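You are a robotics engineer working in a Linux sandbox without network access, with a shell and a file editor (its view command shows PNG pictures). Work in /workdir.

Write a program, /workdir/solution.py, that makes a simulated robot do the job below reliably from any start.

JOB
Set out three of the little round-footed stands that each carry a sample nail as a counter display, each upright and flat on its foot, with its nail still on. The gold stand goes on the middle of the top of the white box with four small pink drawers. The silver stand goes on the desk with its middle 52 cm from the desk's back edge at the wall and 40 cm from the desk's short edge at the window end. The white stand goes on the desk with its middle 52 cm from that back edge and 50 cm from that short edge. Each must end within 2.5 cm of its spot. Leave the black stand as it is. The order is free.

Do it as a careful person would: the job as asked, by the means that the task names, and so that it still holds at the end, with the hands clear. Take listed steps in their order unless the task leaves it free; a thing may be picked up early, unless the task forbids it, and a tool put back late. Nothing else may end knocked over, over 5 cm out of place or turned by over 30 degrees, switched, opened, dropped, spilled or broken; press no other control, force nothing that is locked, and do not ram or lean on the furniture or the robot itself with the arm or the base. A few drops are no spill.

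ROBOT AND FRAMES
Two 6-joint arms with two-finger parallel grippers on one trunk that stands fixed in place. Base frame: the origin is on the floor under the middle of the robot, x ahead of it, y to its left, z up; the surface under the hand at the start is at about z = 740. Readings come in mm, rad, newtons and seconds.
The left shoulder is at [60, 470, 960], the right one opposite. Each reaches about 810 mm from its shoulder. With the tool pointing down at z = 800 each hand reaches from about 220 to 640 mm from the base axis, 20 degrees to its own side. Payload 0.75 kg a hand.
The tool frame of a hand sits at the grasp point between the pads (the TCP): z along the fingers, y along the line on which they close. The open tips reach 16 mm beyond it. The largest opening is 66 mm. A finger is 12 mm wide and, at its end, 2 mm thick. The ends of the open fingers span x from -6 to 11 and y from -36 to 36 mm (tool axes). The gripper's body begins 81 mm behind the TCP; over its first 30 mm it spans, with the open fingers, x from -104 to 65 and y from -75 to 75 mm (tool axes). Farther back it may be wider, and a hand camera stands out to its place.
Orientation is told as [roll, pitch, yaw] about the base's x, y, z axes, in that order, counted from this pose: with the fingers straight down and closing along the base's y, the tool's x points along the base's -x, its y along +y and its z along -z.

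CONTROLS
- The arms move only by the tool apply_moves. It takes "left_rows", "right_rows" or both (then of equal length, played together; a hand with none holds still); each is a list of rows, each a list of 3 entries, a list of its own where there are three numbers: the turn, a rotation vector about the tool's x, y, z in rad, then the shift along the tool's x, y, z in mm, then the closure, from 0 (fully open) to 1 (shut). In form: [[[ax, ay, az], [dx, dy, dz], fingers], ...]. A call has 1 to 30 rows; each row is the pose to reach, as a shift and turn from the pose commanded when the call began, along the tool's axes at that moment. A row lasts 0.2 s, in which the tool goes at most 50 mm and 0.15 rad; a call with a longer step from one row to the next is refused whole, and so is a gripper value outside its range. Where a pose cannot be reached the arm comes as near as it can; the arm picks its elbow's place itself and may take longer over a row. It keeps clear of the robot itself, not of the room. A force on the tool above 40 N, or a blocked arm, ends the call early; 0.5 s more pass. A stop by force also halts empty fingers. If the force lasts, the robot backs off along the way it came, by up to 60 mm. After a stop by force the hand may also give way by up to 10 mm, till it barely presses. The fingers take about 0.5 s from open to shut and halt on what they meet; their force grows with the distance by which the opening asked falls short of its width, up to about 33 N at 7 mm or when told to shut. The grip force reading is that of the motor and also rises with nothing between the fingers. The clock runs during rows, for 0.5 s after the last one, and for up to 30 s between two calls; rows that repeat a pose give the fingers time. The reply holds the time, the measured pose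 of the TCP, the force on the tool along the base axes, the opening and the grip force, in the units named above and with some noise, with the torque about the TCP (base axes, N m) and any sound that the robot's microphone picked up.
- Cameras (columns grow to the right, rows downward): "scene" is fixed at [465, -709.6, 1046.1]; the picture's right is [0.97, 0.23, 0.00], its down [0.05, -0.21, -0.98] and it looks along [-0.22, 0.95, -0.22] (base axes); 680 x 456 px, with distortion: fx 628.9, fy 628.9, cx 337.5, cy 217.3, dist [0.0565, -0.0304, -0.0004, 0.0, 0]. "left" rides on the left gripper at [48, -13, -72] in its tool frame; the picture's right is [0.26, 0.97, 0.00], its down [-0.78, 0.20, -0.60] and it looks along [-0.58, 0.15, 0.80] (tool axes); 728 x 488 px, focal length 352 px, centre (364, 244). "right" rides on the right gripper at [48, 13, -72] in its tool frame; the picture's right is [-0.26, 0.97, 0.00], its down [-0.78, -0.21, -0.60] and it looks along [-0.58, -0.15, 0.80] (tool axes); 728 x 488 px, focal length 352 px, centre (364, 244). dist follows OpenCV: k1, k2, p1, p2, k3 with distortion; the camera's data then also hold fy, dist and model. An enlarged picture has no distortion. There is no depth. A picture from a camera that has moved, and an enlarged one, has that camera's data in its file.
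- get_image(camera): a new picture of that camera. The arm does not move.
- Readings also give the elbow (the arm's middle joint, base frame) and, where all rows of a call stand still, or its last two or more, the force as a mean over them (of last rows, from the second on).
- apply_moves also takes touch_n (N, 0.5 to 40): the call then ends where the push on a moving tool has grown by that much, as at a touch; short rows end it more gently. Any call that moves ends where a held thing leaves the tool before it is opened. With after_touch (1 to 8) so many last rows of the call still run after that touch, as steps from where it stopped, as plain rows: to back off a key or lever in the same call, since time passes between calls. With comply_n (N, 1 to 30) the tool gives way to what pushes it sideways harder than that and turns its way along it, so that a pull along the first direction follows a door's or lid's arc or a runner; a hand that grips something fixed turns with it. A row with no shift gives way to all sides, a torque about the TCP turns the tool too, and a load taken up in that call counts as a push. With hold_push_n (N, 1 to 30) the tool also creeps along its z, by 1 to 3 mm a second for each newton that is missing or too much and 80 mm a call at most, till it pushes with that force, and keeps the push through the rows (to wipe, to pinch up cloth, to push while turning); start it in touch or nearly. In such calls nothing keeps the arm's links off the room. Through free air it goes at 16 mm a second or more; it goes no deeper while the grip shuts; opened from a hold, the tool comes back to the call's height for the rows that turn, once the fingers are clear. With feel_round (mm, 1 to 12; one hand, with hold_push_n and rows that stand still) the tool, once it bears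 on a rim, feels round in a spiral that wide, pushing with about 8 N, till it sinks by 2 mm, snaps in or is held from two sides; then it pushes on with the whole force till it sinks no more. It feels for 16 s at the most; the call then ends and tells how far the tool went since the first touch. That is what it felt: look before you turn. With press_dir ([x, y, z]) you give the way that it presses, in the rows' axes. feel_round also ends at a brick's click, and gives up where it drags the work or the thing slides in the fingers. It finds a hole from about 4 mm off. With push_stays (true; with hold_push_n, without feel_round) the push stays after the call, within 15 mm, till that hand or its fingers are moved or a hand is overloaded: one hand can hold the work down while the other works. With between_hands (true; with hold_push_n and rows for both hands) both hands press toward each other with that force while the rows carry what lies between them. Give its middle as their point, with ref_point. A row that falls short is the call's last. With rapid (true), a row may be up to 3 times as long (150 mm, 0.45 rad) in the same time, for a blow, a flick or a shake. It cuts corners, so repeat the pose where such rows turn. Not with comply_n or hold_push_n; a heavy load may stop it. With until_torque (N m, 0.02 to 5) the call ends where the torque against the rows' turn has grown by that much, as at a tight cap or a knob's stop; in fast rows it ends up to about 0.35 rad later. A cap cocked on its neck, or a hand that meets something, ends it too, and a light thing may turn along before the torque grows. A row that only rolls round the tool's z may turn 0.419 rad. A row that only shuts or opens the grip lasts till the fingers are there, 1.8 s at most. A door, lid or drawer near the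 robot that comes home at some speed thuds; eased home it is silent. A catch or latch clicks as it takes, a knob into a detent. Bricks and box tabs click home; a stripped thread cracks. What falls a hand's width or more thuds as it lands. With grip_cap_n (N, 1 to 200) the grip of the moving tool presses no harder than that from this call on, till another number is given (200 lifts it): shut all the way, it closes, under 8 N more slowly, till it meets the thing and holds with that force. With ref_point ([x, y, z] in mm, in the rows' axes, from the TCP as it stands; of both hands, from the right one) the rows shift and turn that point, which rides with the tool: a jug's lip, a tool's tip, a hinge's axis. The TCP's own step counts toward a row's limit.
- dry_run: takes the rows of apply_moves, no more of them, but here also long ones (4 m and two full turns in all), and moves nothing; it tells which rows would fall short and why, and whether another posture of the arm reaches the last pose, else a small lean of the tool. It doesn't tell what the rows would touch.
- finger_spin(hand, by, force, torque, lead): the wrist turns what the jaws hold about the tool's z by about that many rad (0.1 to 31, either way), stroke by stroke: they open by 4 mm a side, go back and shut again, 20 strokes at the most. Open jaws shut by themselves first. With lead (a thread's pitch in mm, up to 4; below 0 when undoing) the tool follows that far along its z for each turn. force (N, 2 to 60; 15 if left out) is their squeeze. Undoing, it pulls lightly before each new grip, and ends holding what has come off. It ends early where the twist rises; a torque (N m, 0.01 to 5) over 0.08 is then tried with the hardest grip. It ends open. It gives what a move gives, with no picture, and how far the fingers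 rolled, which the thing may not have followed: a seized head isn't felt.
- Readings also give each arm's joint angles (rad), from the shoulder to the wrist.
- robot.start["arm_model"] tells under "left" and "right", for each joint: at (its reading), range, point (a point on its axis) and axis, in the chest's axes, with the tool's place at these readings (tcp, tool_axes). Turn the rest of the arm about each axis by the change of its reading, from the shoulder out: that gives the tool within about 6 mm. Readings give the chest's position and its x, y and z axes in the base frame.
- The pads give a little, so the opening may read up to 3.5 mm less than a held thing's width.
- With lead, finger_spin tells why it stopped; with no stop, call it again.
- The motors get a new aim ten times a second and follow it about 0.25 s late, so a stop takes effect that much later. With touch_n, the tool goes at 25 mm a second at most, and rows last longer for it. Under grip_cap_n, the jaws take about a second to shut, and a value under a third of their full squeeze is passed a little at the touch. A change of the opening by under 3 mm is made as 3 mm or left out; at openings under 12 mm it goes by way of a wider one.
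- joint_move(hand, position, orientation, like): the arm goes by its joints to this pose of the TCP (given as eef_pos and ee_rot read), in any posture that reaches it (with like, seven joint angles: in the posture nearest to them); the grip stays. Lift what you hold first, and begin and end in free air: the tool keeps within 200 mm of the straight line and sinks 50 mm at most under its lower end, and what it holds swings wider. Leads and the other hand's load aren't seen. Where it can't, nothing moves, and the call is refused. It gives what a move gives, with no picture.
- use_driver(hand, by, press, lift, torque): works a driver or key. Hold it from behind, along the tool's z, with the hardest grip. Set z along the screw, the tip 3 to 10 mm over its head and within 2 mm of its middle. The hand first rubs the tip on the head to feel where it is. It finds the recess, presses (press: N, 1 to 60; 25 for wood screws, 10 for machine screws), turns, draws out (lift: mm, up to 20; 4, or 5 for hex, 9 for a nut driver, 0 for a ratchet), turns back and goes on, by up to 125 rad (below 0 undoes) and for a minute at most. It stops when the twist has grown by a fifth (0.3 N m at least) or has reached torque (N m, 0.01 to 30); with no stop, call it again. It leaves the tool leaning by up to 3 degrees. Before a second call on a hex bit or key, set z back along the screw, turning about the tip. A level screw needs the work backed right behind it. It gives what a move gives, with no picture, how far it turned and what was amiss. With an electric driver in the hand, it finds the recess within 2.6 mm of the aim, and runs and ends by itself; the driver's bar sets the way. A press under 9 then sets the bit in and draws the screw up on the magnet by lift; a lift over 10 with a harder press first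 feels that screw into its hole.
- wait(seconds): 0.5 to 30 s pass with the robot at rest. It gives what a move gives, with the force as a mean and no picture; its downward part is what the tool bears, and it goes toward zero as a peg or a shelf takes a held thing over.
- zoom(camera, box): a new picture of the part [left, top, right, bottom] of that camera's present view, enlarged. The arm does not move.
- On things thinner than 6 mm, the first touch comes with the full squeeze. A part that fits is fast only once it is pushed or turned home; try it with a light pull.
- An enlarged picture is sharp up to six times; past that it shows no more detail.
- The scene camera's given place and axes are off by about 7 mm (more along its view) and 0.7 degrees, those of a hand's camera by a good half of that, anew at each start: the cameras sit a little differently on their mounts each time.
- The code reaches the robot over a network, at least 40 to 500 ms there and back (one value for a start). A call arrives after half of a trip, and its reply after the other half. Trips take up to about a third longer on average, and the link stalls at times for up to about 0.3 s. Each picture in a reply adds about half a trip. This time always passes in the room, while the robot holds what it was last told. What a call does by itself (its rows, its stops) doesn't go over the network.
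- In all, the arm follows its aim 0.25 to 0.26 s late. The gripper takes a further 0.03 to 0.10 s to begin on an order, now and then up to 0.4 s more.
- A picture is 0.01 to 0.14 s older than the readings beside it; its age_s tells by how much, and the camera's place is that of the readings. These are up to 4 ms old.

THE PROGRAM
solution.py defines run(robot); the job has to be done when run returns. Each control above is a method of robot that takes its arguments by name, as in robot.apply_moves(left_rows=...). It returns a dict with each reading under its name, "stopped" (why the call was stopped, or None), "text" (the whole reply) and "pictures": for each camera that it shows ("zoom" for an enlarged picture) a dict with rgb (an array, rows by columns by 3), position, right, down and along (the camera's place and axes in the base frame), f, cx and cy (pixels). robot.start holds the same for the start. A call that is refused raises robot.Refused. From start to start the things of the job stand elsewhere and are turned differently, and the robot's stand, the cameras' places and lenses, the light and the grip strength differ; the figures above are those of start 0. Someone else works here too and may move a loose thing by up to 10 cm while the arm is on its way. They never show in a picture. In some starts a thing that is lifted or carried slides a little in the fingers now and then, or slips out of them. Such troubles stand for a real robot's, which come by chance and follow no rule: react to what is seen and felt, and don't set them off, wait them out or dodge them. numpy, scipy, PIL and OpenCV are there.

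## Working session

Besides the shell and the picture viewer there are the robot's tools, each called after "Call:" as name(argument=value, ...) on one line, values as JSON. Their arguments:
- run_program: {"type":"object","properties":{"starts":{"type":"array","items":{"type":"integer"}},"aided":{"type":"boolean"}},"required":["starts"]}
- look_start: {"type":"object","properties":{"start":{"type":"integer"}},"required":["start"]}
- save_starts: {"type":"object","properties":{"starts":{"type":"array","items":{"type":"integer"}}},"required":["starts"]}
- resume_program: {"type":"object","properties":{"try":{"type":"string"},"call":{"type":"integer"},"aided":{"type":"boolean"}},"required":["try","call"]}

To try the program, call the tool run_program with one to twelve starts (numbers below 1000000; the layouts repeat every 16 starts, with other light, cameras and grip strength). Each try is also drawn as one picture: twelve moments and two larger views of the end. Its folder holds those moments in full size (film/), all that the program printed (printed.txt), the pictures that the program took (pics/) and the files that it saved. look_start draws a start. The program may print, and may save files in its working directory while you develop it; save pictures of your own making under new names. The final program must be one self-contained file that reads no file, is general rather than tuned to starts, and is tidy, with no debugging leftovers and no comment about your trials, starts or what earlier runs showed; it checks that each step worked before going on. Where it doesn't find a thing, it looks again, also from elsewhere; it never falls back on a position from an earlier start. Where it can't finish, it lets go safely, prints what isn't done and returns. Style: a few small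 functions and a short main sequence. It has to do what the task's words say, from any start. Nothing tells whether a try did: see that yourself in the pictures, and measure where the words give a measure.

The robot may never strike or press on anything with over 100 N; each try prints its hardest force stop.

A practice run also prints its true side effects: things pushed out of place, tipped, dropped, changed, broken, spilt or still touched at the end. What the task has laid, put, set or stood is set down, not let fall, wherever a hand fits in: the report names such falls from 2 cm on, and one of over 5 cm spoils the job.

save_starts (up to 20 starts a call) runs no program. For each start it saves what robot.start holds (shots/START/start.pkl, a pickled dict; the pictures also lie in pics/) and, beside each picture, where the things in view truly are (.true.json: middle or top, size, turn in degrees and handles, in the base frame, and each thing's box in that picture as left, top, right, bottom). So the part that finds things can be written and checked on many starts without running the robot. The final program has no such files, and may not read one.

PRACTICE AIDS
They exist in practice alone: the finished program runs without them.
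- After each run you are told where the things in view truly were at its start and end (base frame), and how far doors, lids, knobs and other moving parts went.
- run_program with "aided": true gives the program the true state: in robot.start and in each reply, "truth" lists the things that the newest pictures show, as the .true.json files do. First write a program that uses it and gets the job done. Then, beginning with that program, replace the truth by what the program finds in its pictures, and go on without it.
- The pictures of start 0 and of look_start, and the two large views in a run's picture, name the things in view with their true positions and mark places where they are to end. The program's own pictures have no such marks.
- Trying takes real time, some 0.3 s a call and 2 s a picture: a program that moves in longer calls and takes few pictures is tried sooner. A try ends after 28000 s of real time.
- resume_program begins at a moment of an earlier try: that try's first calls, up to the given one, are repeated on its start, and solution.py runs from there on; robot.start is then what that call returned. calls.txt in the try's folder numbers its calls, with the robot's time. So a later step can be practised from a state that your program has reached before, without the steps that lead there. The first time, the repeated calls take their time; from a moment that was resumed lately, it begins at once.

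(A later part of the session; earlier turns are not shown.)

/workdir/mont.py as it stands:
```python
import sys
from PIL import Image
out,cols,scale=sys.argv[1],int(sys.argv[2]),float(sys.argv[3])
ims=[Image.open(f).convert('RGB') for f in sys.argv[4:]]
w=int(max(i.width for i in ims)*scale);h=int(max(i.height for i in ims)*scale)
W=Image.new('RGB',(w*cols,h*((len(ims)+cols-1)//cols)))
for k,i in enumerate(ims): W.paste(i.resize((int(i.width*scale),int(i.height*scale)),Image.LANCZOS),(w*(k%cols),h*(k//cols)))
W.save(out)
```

```bash
cd /workdir; cat > dev/base.py <<'E'
import pickle, numpy as np
from scipy.spatial.transform import Rotation as Rot
DOWN = np.diag([-1.,1.,-1.])
LOG=[]; OUT=open('log.txt','w')
def log(*a): print(*a,file=OUT,flush=True)
def attitude(yaw,lean): return Rot.from_euler('xyz',[0,-lean,yaw],degrees=True).as_matrix()@DOWN
class Arm:
    def __init__(s,robot,h):
        s.robot,s.h=robot,h; s.r=robot.start; s.g=0.
    @property
    def p(s): return np.array(s.r[s.h+'_eef_pos'],float)
    @property
    def R(s): return Rot.from_euler('xyz',s.r[s.h+'_ee_rot']).as_matrix()@DOWN
    def step(s,p,R,step=35,**kw):
        d=s.R.T@(np.array(p)-s.p); w=Rot.from_matrix(s.R.T@R).as_rotvec()
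        n=int(max(1,np.ceil(np.linalg.norm(d)/step),np.ceil(np.linalg.norm(w)/.12)))
        rows=[[list(w*k/n),list(d*k/n),s.g] for k in list(range(1,n+1))+[n,n]]
        s.r=s.robot.apply_moves(**{s.h+'_rows':rows},**kw)
        log('  ',s.h,np.round(p),'err',np.round(s.p-p,1),np.round(np.degrees(Rot.from_matrix(s.R@R.T).as_rotvec()),1),s.r.get(s.h+'_mean force'),s.r[s.h+'_opening'],s.r[s.h+'_grasp_force'],s.r['stopped'],[l for l in s.r['text'].split('\n') if not l.startswith(('left_','right_','chest','t:','left joints','right joints'))])
    def move(s,p,yaw=0,lean=0,g=None,tol=12,**kw):
        if g is not None: s.g=g
        log('move',p,yaw,lean)
        for i in range(5):
            s.step(p,attitude(yaw,lean),**kw)
            if np.linalg.norm(s.p-p)<tol: break
    def shot(s,tag,*a,**k):
        if a: s.move(*a,**k)
        r=s.robot.get_image(camera=s.h); LOG.append(dict(tag=tag,hand=s.h,pic=r['pictures'][s.h],truth=r.get('truth'),read={k:v for k,v in s.r.items() if k not in('pictures','truth')}))
def truth(r,n): return [t for t in r['truth'] if n in t['name']]
def spy(robot,P,w=70):
    c=robot.start['pictures']['scene']; d=np.array(P)-c['position']
    u,v=c['cx']+c['f']*(d@c['right'])/(d@c['along']), c['cy']+c['f']*(d@c['down'])/(d@c['along'])
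    u=np.clip(u,w,680-w); v=np.clip(v,w*.67,456-w*.67)
    return robot.zoom(camera='scene',box=[int(u-w),int(v-w*.67),int(u+w),int(v+w*.67)])
E
cat dev/base.py > solution.py; cat >> solution.py <<'E'
def run(robot):
    L=Arm(robot,'left'); R=Arm(robot,'right')
    R.move((330,-350,1030))
    L.shot('s',(270,150,1160),-15,5)
    L.shot('s',(270,150,1160),-15,5,g=1)
    L.shot('s',(270,150,1160),-45,0,g=1)
    L.shot('s',(300,100,950),0,0,g=1)
    L.shot('s',(300,100,950),0,0,g=.5)
    L.shot('s',(300,100,950),0,0,g=0)
    L.move((300,350,1050))
    for name,lean,off in [('white',0,(-3,5,4)),('silver',25,(-3,5,4))]:
        t=truth(robot.start,name+' practice')[0]; P=np.array(t['centre'][:2]+[740.])+off
        R.shot('c',P+[0,0,150],0,lean,g=0)
        R.shot('c',P+[0,0,75],0,lean,tol=1.5)
        R.shot('c',P+[0,0,33],0,lean,tol=1.5,step=8); spy(robot,P+[0,0,30])
        R.g=1; R.step(R.p,R.R,grip_cap_n=10);R.step(R.p,R.R); R.shot('g'); spy(robot,P+[0,0,30]); log(truth(R.r,'practice'))
        R.shot('g',P+[0,0,50],0,lean,tol=3,step=8); spy(robot,P+[0,0,30]); log(truth(R.r,'practice'))
        R.step(R.p,R.R,grip_cap_n=25);R.step(R.p,R.R)
        R.shot('g',P+[60,50,50],45,lean,tol=3,step=15);  log(truth(R.r,'practice'))
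        for i in range(10):
            R.step(R.p-[0,0,4],R.R); log(R.p,truth(R.r,name+' practice'))
        spy(robot,P+[60,50,30])
        R.g=.3; R.step(R.p,R.R); log(R.p,truth(R.r,name+' practice'))
        R.shot('c',R.p+[0,0,80],45,lean,step=10); log(truth(R.r,'practice'))
    R.move((330,-350,1030))
    pickle.dump((robot.start,LOG),open('log.pkl','wb'))
E
```

```text
(no output)
```

Call:
run_program(starts=[0], aided=true)

```text
start 0: the program ran to its end; ended at 122 s after 99 calls; force stops 0; side effects: none; picture: runs/004_start0/film.png
truly, at the start (base frame, mm): gold practice stand middle [340.0, -10.0, 761.0], turned -90.0 degrees; nail art organiser middle [443.0, 143.0, 785.0], turned 118.0 degrees; silver practice stand middle [340.0, -110.0, 761.0], turned -90.0 degrees; white practice stand middle [360.0, -220.0, 761.0], turned -90.0 degrees; rough-edged practice nail middle [360.0, -220.0, 782.0], turned -90.0 degrees; natural practice nail middle [340.0, -110.0, 782.0], turned -90.0 degrees; used practice nail middle [360.0, -330.0, 782.0], turned -90.0 degrees; black practice stand middle [360.0, -330.0, 761.0], turned -90.0 degrees; natural practice nail middle [340.0, -10.0, 782.0], turned -90.0 degrees; pad dish middle [502.0, -250.0, 748.0], turned -90.0 degrees; cotton pad middle [502.0, -250.0, 745.0], its own corners [[468.0, -231.0, 745.0], [477.0, -280.0, 745.0], [536.0, -270.0, 745.0], [527.0, -220.0, 745.0]], 100% lying open; dispenser lid middle [614.0, -220.0, 838.0], turned to 0.0 degrees (shut 0.0, open 125.0); dispenser pump head middle [615.0, -220.0, 786.0], turned -90.0 degrees; pink gel polish brush cap middle [610.0, -130.0, 778.0], turned -107.0 degrees; remover dispenser middle [615.0,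 -220.0, 782.0], turned -90.0 degrees; cotton pad middle [500.0, -370.0, 741.0], its own corners [[463.0, -357.0, 741.0], [480.0, -404.0, 741.0], [537.0, -383.0, 741.0], [520.0, -336.0, 741.0]], 100% lying open
truly, at the end (base frame, mm): gold practice stand middle [340.0, -10.0, 761.0], turned -90.0 degrees; nail art organiser middle [443.0, 143.0, 785.0], turned 118.0 degrees; silver practice stand middle [402.0, -48.0, 761.0], turned -39.0 degrees; white practice stand middle [422.0, -163.0, 761.0], turned -44.0 degrees; used practice nail middle [360.0, -330.0, 782.0], turned -90.0 degrees; case catch middle [449.0, 283.0, 842.0], turned to 0.0 degrees (shut 0.0, open 90.0); black practice stand middle [360.0, -330.0, 761.0], turned -90.0 degrees; rough-edged practice nail middle [422.0, -163.0, 782.0], turned -44.0 degrees; case lid middle [538.0, 325.0, 832.0], turned to -0.0 degrees (shut 0.0, open 100.0); cotton pad middle [500.0, -370.0, 741.0], its own corners [[463.0, -357.0, 741.0], [480.0, -404.0, 741.0], [537.0, -383.0, 741.0], [520.0, -336.0, 741.0]], 100% lying open; pad dish middle [502.0, -250.0, 748.0], turned -90.0 degrees; cotton pad middle [502.0, -250.0, 745.0], its own corners [[468.0, -231.0, 745.0], [477.0, -280.0, 745.0], [536.0, -270.0, 745.0], [527.0, -220.0, 745.0]], 100% lying open; dispenser lid middle [614.0, -220.0, 838.0], turned to 0.0 degrees (shut 0.0, open 125.0); travel case middle [534.0, 325.0, 788.0], turned -90.0 degrees; dispenser pump head middle [615.0, -220.0, 786.0], turned -90.0 degrees; ridge filling base coat brush cap middle [660.0, -335.0, 783.0], turned -99.0 degrees
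truly, parts that move: dispenser lid turns from 0 (shut) to 125 (open) degrees: 0 at the start, 0 to 0 on the way, 0 at the end; case catch turns from 0 (shut) to 90 (open) degrees: 0 at the start, 0 to 0 on the way, 0 at the end; sixty second key slides from 0 (shut) to 2 (open) mm: -0 at the start, -0 to -0 on the way, -0 at the end; thirty second key slides from 0 (shut) to 2 (open) mm: -0 at the start, -0 to -0 on the way, -0 at the end; case lid turns from 0 (shut) to 100 (open) degrees: -0 at the start, -0 to -0 on the way, -0 at the end
```

```bash
cd /workdir; python3 - <<'E'
import re
for l in open('runs/004_start0/log.txt'):
    l=re.sub(r"'size': \[[^\]]*\], |'name': |'centre': |, 'foot_top_z': \[[^\]]*\]| practice",'',l.rstrip())
    l=re.sub(r"\{'(gold|black|used)[^}]*\},? ?",'',l).replace(' None []','')
    print(l[:260])
E
ls runs/004_start0/pics/*.png | xargs -n1 basename | tr '\n' ' '
```

```text
move (330, -350, 1030) 0 0
   right [ 330 -350 1030] err [ 0.9  1.8 -3. ] [0.1 0.4 0.1] [11.9, 6.17, 2.74] 65.9 0.0
move (270, 150, 1160) -15 5
   left [ 270  150 1160] err [ 1.  -1.1 -6.2] [0.3 0.3 0. ] [9.0, -15.42, 10.18] 65.9 0.0
move (270, 150, 1160) -15 5
   left [ 270  150 1160] err [ 0.2  1.4 -2.7] [0.5 0.2 0.1] [1.02, -2.29, -5.89] 0.0 25.9
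move (270, 150, 1160) -45 0
   left [ 270  150 1160] err [-3.   3.5 12. ] [-1.3 -1.1  0. ] [-8.25, 11.09, -11.26] 0.0 25.9
   left [ 270  150 1160] err [-0.1 -0.1  3.6] [-0.2 -0.1  0.1] [-3.1, 3.23, -0.24] 0.0 26.0
move (300, 100, 950) 0 0
   left [300 100 950] err [ 2.4 -2.4 -0.9] [ 0.2  0.2 -0.3] [1.64, -2.15, 5.92] 0.0 25.6
move (300, 100, 950) 0 0
   left [300 100 950] err [-0.4  0.6 -8.6] [0.6 0.4 0.1] [7.3, -9.77, 3.92] 33.0 0.1
move (300, 100, 950) 0 0
   left [300 100 950] err [-1.8  1.2 -8.4] [0.9 0.7 0.1] [1.25, -1.06, -5.68] 65.9 0.0
move (300, 350, 1050) 0 0
   left [ 300  350 1050] err [ 0.3 -0.5  3.6] [-1.4 -0.4 -0.2] [10.7, -6.43, 4.24] 65.9 0.0
move [ 357. -215.  894.] 0 0
   right [ 357. -215.  894.] err [-2.  -4.   5.5] [-0.  -0.2 -0.2] [-9.2, -8.85, -0.03] 65.9 0.0
move [ 357. -215.  819.] 0 0
   right [ 357. -215.  819.] err [5.3 2.2 4.6] [ 0.6 -0.8 -0.2] [2.95, 1.63, 5.73] 65.9 0.1
   right [ 357. -215.  819.] err [-0.1  1.5 -0.1] [ 0.  -0.3  0.3] [2.5, 1.11, 5.44] 65.9 0.1
   right [ 357. -215.  819.] err [-0.4  1.2 -0.4] [-0.1 -0.2  0.3] [1.9, 2.1, 4.65] 65.9 0.1
move [ 357. -215.  777.] 0 0
   right [ 357. -215.  777.] err [-1.2 -0.4  1.2] [-0.2  0.4 -0.2] [1.07, 1.59, 5.33] 65.9 0.0
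   right [ 357. -215.  777.] err [-1.  -0.4 -1.1] [ 0.   0.4 -0.2] [-1.13, -0.17, 5.95] 65.9 0.2
   right [ 357. -215.  777.] err [ 0.6 -0.7 -1.2] [-0.1 -0.   0.2] [2.93, 1.69, 3.8] 65.9 0.0
   right [ 357. -215.  777.] err [ 0.2 -0.5 -1.4] [-0.1 -0.   0.2] [-0.95, -1.44, 3.41] 65.9 0.0
   right [ 357. -216.  776.] err [-0.2  0.1 -0.8] [ 0.2 -0.1 -0.3] [0.13, -0.35, 2.5] 14.1 8.8
   right [ 357. -215.  775.] err [ 0.   0.  -0.1] [0. 0. 0.] [0.84, -0.09, 3.53] 14.1 8.9
[{'silver stand', [340.0, -110.0, 761.0], 'yaw': -90.0, 'tilt': 0}, {'white stand', [360.0, -216.0, 761.0], 'yaw': -91.0, 'tilt': 0}, {'rough-edged nail', [360.0, -216.0, 782.0], 'yaw': -91.0, 'tilt': 0}, {'natural nail', [340.0, -110.0, 782.0], 'yaw': -90.0, 
move [ 357. -215.  794.] 0 0
   right [ 357. -215.  794.] err [ -5.7  -5.  -13.2] [-1.3  1.6  0.2] [-1.22, -0.64, -10.23] 13.8 8.6
   right [ 357. -215.  794.] err [0.2 0.3 0.6] [-0.1  0.1  0.1] [0.35, -0.1, -9.74] 13.8 8.1
[{'silver stand', [340.0, -110.0, 761.0], 'yaw': -90.0, 'tilt': 0}, {'white stand', [360.0, -215.0, 781.0], 'yaw': -90.0, 'tilt': 1}, {'rough-edged nail', [360.0, -215.0, 802.0], 'yaw': -90.0, 'tilt': 1}, {'natural nail', [340.0, -110.0, 782.0], 'yaw': -90.0, 
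   right [ 357. -215.  795.] err [0.4 0.2 0.5] [-0.1 -0.2 -0. ] [1.86, 0.79, -9.66] 13.4 18.9
   right [ 358. -214.  795.] err [0.3 0.2 0.4] [ 0.1 -0.1  0. ] [0.86, 0.07, -8.81] 13.4 18.9
move [ 417. -165.  794.] 45 0
   right [ 417. -165.  794.] err [ 3.2  3.1 12. ] [ 1.  -1.1 -0.3] [-12.39, -10.47, 1.1] 13.4 19.1
   right [ 417. -165.  794.] err [1.8 1.6 3.6] [ 0.4 -0.4  0.1] [-1.78, -1.01, 4.47] 13.4 18.8
   right [ 417. -165.  794.] err [0.6 0.3 0.6] [ 0.2 -0.2  0.1] [-1.87, -0.85, 3.31] 13.4 18.8
[{'silver stand', [340.0, -110.0, 761.0], 'yaw': -90.0, 'tilt': 0}, {'white stand', [420.0, -165.0, 781.0], 'yaw': -46.0, 'tilt': 1}, {'rough-edged nail', [420.0, -165.0, 802.0], 'yaw': -46.0, 'tilt': 1}, {'natural nail', [340.0, -110.0, 782.0], 'yaw': -90.0, 
   right [ 418. -165.  791.] err [-0.1 -0.2 -0.3] [-0.1  0.1  0. ] [2.53, 2.92, 4.92] 13.4 18.8
[ 417.5 -164.9  790.3] [{'white stand', [419.0, -165.0, 777.0], 'yaw': -46.0, 'tilt': 1}]
   right [ 418. -165.  786.] err [ 0.  -0.1  1.1] [0. 0. 0.] [2.56, 2.62, 4.57] 13.4 19.0
[ 417.5 -165.   787.4] [{'white stand', [419.0, -165.0, 774.0], 'yaw': -46.0, 'tilt': 1}]
   right [ 418. -165.  783.] err [-0.1  0.  -0.2] [0. 0. 0.] [2.5, 2.74, 4.64] 13.4 19.1
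[ 417.4 -165.   783.2] [{'white stand', [419.0, -165.0, 770.0], 'yaw': -46.0, 'tilt': 1}]
   right [ 417. -165.  779.] err [ 0.  -0.1  0.3] [0. 0. 0.] [2.58, 2.85, 4.67] 13.4 18.9
[ 417.4 -165.1  779.5] [{'white stand', [419.0, -165.0, 766.0], 'yaw': -46.0, 'tilt': 1}]
   right [ 417. -165.  776.] err [ 0.1 -0.2  0.1] [0. 0. 0.] [2.67, 2.91, 5.11] 13.4 19.1
[ 417.5 -165.3  775.6] [{'white stand', [419.0, -165.0, 762.0], 'yaw': -46.0, 'tilt': 1}]
   right [ 418. -165.  772.] err [0.6 0.3 2.2] [ 0.2 -0.2  0. ] [-4.04, -3.18, 7.6] 12.8 33.0
[ 418.1 -165.   773.8] [{'white stand', [420.0, -165.0, 761.0], 'yaw': -46.0, 'tilt': 0}]
   right [ 418. -165.  770.] err [0.1 0.  3.6] [0. 0. 0.] [-6.5, -4.83, 11.68] 12.5 32.9
[ 418.2 -165.   773.4] [{'white stand', [420.0, -165.0, 761.0], 'yaw': -46.0, 'tilt': 0}]
   right [ 418. -165.  769.] err [-0.1  0.3  3.4] [0. 0. 0.] [-9.52, -9.06, 17.04] 12.5 33.2
[ 418.1 -164.7  772.8] [{'white stand', [420.0, -165.0, 761.0], 'yaw': -46.0, 'tilt': 0}]
   right [ 418. -165.  769.] err [1.  0.5 3.5] [ 0.1 -0.1  0.2] [-9.57, -8.26, 21.92] 12.5 32.8
[ 419.1 -164.2  772.3] [{'white stand', [421.0, -164.0, 761.0], 'yaw': -45.0, 'tilt': 0}]
   right [ 419. -164.  768.] err [0.9 0.8 3.6] [ 0.3 -0.3 -0. ] [-11.62, -10.35, 25.88] 12.2 33.1
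[ 420.  -163.4  771.9] [{'white stand', [422.0, -163.0, 761.0], 'yaw': -44.0, 'tilt': 0}]
   right [ 420. -163.  772.] err [ -0.8  -2.3 -14. ] [-0.2  0.6 -0.1] [-0.27, -1.2, 12.39] 46.1 0.1
[ 419.2 -165.7  757.9] [{'white stand', [422.0, -163.0, 761.0], 'yaw': -44.0, 'tilt': 0}]
move [ 419.2 -165.7  837.9] 45 0
   right [ 419. -166.  838.] err [ -6.2  -3.7 -23.2] [-1.9  2.1 -0.1] [-1.28, -1.47, -8.7] 46.1 0.0
   right [ 419. -166.  838.] err [-1.3  0.5 -1.1] [-0.1 -0.1 -0.1] [3.59, 2.82, -7.33] 46.1 0.0
[{'silver stand', [340.0, -110.0, 761.0], 'yaw': -90.0, 'tilt': 0}, {'white stand', [422.0, -163.0, 761.0], 'yaw': -44.0, 'tilt': 0}, {'rough-edged nail', [422.0, -163.0, 782.0], 'yaw': -44.0, 'tilt': 0}, {'natural nail', [340.0, -110.0, 782.0], 'yaw': -90.0, 
move [ 337. -105.  894.] 0 25
   right [ 337. -105.  894.] err [ 3.  -2.   5.5] [ 0.2 -1.2 -0.2] [7.52, 11.74, -4.8] 65.9 0.0
move [ 337. -105.  819.] 0 25
   right [ 337. -105.  819.] err [ 0.2  6.8 18.5] [ 1.2 -0.9  0.1] [1.73, 2.59, 5.24] 65.9 0.1
   right [ 337. -105.  819.] err [-0.7  1.4  0.6] [ 0.3 -0.2  0.1] [0.38, 3.95, 5.58] 65.9 0.0
   right [ 337. -105.  819.] err [ 0.6 -0.5 -0.4] [ 0.1 -0.   0.2] [0.23, 2.27, 4.93] 65.9 0.1
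move [ 337. -105.  777.] 0 25
   right [ 337. -105.  777.] err [-0.3 -3.4 -3.7] [-0.7  0.4 -0.2] [-1.73, -3.07, 5.38] 65.9 0.1
   right [ 337. -105.  777.] err [ 0.4 -1.5 -3.5] [-0.1  0.1 -0.2] [-2.83, -5.36, 4.19] 65.9 0.0
   right [ 337. -105.  777.] err [-0.5 -0.9 -3.4] [-0.2  0.2  0. ] [-1.87, -5.54, 0.88] 65.9 0.0
   right [ 337. -105.  777.] err [-0.8 -1.  -3.4] [-0.3  0.3  0.1] [-0.94, -3.5, -2.59] 65.9 0.0
   right [ 337. -105.  777.] err [-1.  -1.3 -2.9] [-0.6  0.1  0. ] [-0.57, -1.51, -3.9] 65.9 0.1
   right [ 336. -106.  774.] err [1.  1.2 1.3] [ 0.4 -0.3  0.1] [1.81, 2.66, -3.72] 14.1 9.4
   right [ 337. -105.  775.] err [-0.1 -0.1  0. ] [0. 0. 0.] [3.99, 8.33, 0.01] 14.1 9.3
[{'silver stand', [340.0, -102.0, 762.0], 'yaw': -90.0, 'tilt': 0}, {'white stand', [422.0, -163.0, 761.0], 'yaw': -44.0, 'tilt': 0}, {'natural nail', [340.0, -102.0, 783.0], 'yaw': -90.0, 'tilt': 0}, {'natural nail', [340.0, -10.0, 782.0], 'yaw': -90.0, 'tilt
move [ 337. -105.  794.] 0 25
   right [ 337. -105.  794.] err [-2.  -2.5 -6.8] [-0.8  0.6  0.1] [0.48, 2.16, -10.18] 14.1 9.4
   right [ 337. -105.  794.] err [-0.4 -0.4 -0.1] [-0.1  0.1  0.1] [2.88, 5.8, -9.61] 14.1 9.4
[{'silver stand', [340.0, -102.0, 780.0], 'yaw': -90.0, 'tilt': 0}, {'white stand', [422.0, -163.0, 761.0], 'yaw': -44.0, 'tilt': 0}, {'natural nail', [340.0, -102.0, 801.0], 'yaw': -90.0, 'tilt': 0}, {'natural nail', [340.0, -10.0, 782.0], 'yaw': -90.0, 'tilt
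   right [ 337. -105.  794.] err [0.4 0.3 1.2] [ 0.1 -0.1  0. ] [4.09, 7.9, -9.25] 13.8 24.0
   right [ 337. -105.  795.] err [0.1 0.  0.2] [0. 0. 0.] [4.01, 8.09, -8.61] 13.8 24.6
move [397. -55. 794.] 45 25
   right [397. -55. 794.] err [ 0.2  3.6 15.3] [ 1.4 -0.5 -0.1] [-9.44, -10.92, 3.71] 13.8 24.1
   right [397. -55. 794.] err [1.3 1.1 4.2] [ 0.5 -0.4  0. ] [-1.83, -1.95, 4.89] 13.8 23.9
   right [397. -55. 794.] err [ 0.8 -1.  -1.9] [-0.1 -0.1 -0.1] [-6.8, -8.83, 3.23] 13.8 23.4
[{'silver stand', [396.0, -55.0, 774.0], 'yaw': -45.0, 'tilt': 3}, {'white stand', [422.0, -163.0, 761.0], 'yaw': -44.0, 'tilt': 0}, {'natural nail', [397.0, -54.0, 796.0], 'yaw': -45.0, 'tilt': 3}, {'natural nail', [340.0, -10.0, 782.0], 'yaw': -90.0, 'tilt':
   right [398. -56. 788.] err [-0.7 -1.  -1.1] [-0.4  0.3 -0. ] [-8.46, -10.72, 4.58] 13.8 23.9
[397.1 -57.  787. ] [{'silver stand', [395.0, -56.0, 769.0], 'yaw': -45.0, 'tilt': 3}]
   right [397. -57. 783.] err [0.1 0.  0.6] [-0.1  0.  -0. ] [-8.04, -10.68, 4.83] 13.8 24.0
[397.2 -57.  783.6] [{'silver stand', [395.0, -56.0, 766.0], 'yaw': -45.0, 'tilt': 3}]
   right [397. -57. 780.] err [0.9 0.2 0.8] [ 0.1 -0.1 -0.1] [-5.46, -7.08, 4.91] 13.8 23.9
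[398.1 -56.8 780.4] [{'silver stand', [396.0, -55.0, 763.0], 'yaw': -45.0, 'tilt': 3}]
   right [398. -57. 776.] err [0.5 1.5 3.1] [ 0.4 -0.3  0.1] [-5.35, -6.97, 7.4] 13.8 24.8
[398.6 -55.3 779.5] [{'silver stand', [397.0, -54.0, 762.0], 'yaw': -45.0, 'tilt': 2}]
   right [399. -55. 776.] err [0.9 0.8 3.3] [ 0.3 -0.2 -0.1] [-5.99, -8.22, 10.08] 13.8 25.0
[399.5 -54.5 778.8] [{'silver stand', [398.0, -53.0, 761.0], 'yaw': -46.0, 'tilt': 0}]
   right [400. -54. 775.] err [1.1 1.5 4.1] [ 0.4 -0.3  0.1] [-7.11, -9.73, 14.53] 14.1 24.8
[400.6 -53.  778.9] [{'silver stand', [399.0, -51.0, 761.0], 'yaw': -46.0, 'tilt': 0}]
   right [401. -53. 775.] err [1.3 1.5 3.8] [ 0.4 -0.4 -0. ] [-9.05, -11.85, 17.47] 14.1 25.1
[401.9 -51.5 778.7] [{'silver stand', [400.0, -50.0, 761.0], 'yaw': -46.0, 'tilt': 0}]
   right [402. -52. 775.] err [0.5 1.  1. ] [ 0.3  0.  -0.3] [-7.37, -9.56, 17.47] 12.8 20.7
[402.4 -50.5 775.7] [{'silver stand', [400.0, -49.0, 762.0], 'yaw': -44.0, 'tilt': 1}]
   right [402. -50. 772.] err [1.1 0.8 3.6] [ 0.4 -0.2 -0. ] [-5.08, -6.43, 18.99] 12.8 20.8
[403.5 -49.7 775.3] [{'silver stand', [401.0, -48.0, 762.0], 'yaw': -42.0, 'tilt': 1}]
   right [404. -50. 771.] err [1.4 1.2 3.4] [ 0.5 -0.3 -0.1] [-4.03, -5.35, 20.57] 12.8 21.1
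[404.9 -48.5 774.7] [{'silver stand', [402.0, -48.0, 761.0], 'yaw': -40.0, 'tilt': 0}]
   right [405. -48. 775.] err [ -2.5  -3.7 -12.7] [-1.1  0.9  0.3] [-1.78, -2.89, 11.77] 45.8 0.1
[402.4 -52.2 762. ] [{'silver stand', [402.0, -48.0, 761.0], 'yaw': -40.0, 'tilt': 0}]
move [402.4 -52.2 842. ] 45 25
   right [402. -52. 842.] err [ -7.3  -7.5 -31.6] [-3.1  1.9  0.2] [-1.0, -1.43, -9.19] 45.8 0.1
   right [402. -52. 842.] err [-0.9  1.1  0.1] [-0.   0.2 -0.2] [-0.13, -0.81, -9.16] 45.8 0.1
[{'silver stand', [402.0, -48.0, 761.0], 'yaw': -39.0, 'tilt': 0}, {'white stand', [422.0, -163.0, 761.0], 'yaw': -44.0, 'tilt': 0}, {'natural nail', [402.0, -48.0, 782.0], 'yaw': -39.0, 'tilt': 0}, {'natural nail', [340.0, -10.0, 782.0], 'yaw': -90.0, 'tilt':
move (330, -350, 1030) 0 0
   right [ 330 -350 1030] err [ 0.4 -4.9  1. ] [ 1.9 -0.1  0.2] [1.09, 1.06, -8.43] 45.8 0.1
000_left.png 000_right.png 000_scene.png 003_left.png 006_left.png 009_left.png 012_left.png 014_left.png 016_left.png 020_right.png 025_right.png 031_right.png 032_zoom.png 036_right.png 037_zoom.png 040_right.png 041_zoom.png 049_right.png 063_zoom.png 068_right.png 070_right.png 075_right.png 082_right.png 083_zoom.png 087_right.png 088_zoom.png 091_right.png 092_zoom.png 100_right.png 113_zoom.png 118_right.png 
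```

```bash
cd /workdir; P=runs/004_start0/pics; python3 mont.py /tmp/a.png 3 0.7 $P/{003_left,006_left,009_left,020_right,025_right,031_right,040_right,041_zoom,070_right,075_right,082_right,091_right,092_zoom,100_right,113_zoom}.png
```

```text
(no output)
```

View /tmp/a.png

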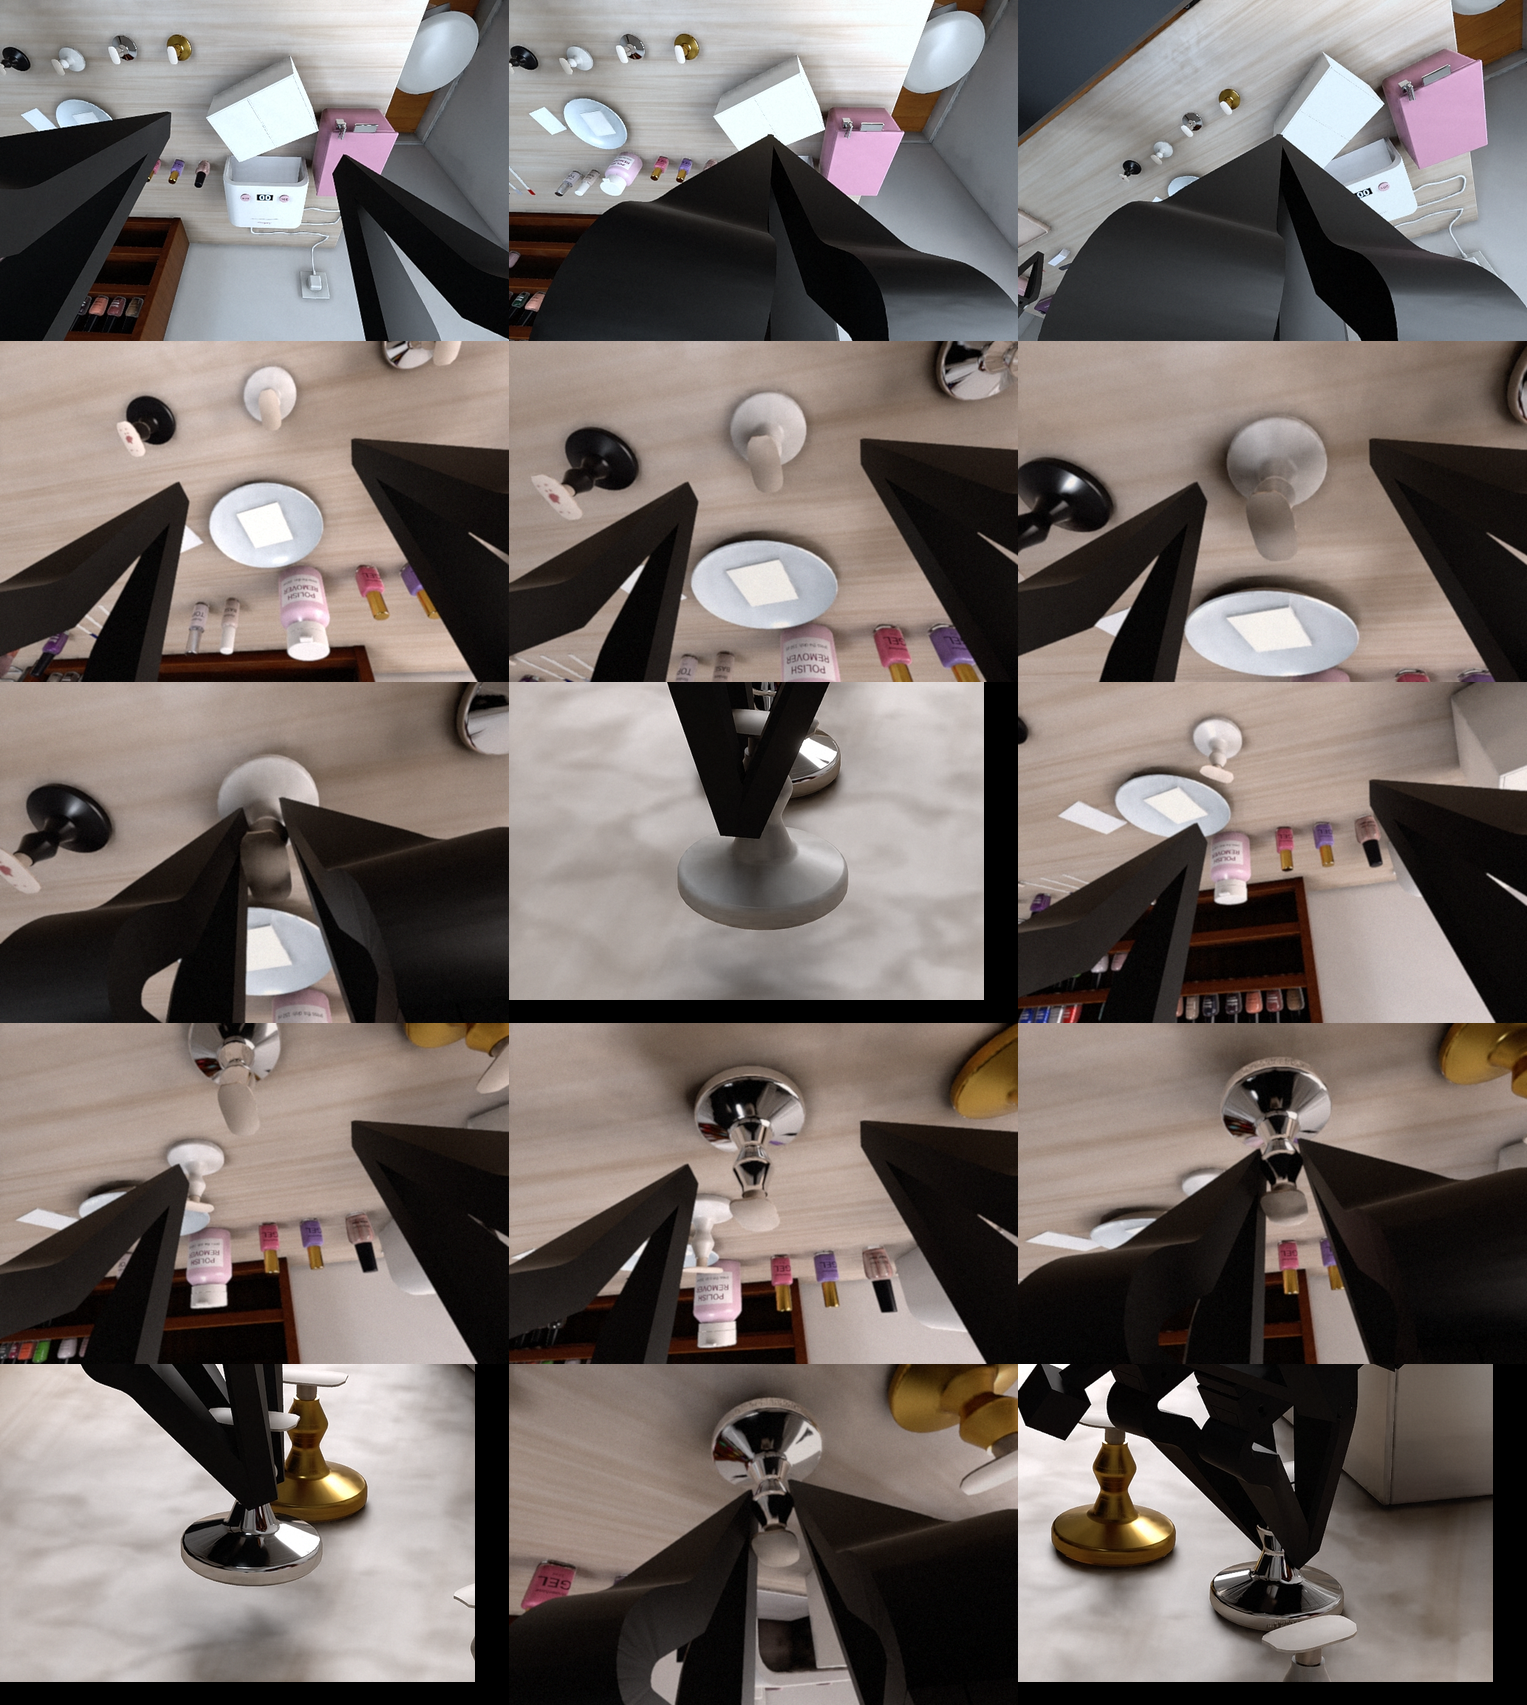

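```bash
cd /workdir; cat dev/base.py > solution.py; cat >> solution.py <<'E'
def run(robot):
    rng=np.random.default_rng(int(robot.start['left_eef_pos'][0]*10))
    L=Arm(robot,'left'); R=Arm(robot,'right')
    K={}
    def know():
        for t in LOG[-1]['truth']: K[t['name']]=t
        LOG[-1]['known']=dict(K)
    def shot(A,*a,**k): A.shot(*a,**k); know()
    def stand(A,name):
        P=lambda: np.array(K[name+' practice stand']['centre'][:2]+[740.])
        lean=float(rng.choice([0,15,25,32])); yaw=float(rng.uniform(-12,12))
        back=-attitude(yaw,lean)[:,2]
        shot(A,'top '+name,P()+[15,0,150],yaw,0,g=0)
        shot(A,'far '+name,P()+[0,0,33]+back*100,yaw,lean,tol=6)
        shot(A,'near '+name,P()+[0,0,33]+back*35,yaw,lean,tol=4,g=.2,step=15)
        shot(A,'at '+name,P()+[0,0,38],yaw,lean,tol=3,step=10)
        A.move(P()+[0,0,180],0,0,g=0,step=25)
    R.move((300,-380,1030))
    shot(L,'sA',(270,150,1160),-15,-12)
    shot(L,'sB',(280,90,1130),0,-10)
    shot(L,'sC',(300,220,1170),-20,-14)
    B=np.array(K['nail art organiser']['centre'])
    shot(L,'box',(B[0]-10,B[1],1030),-15,0)
    stand(L,'gold')
    L.move((250,400,1050))
    shot(R,'sR',(270,-150,1160),30,-10)
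    stand(R,'silver'); stand(R,'white')
    pickle.dump((robot.start,LOG),open('log.pkl','wb'))
E
```

```text
(no output)
```

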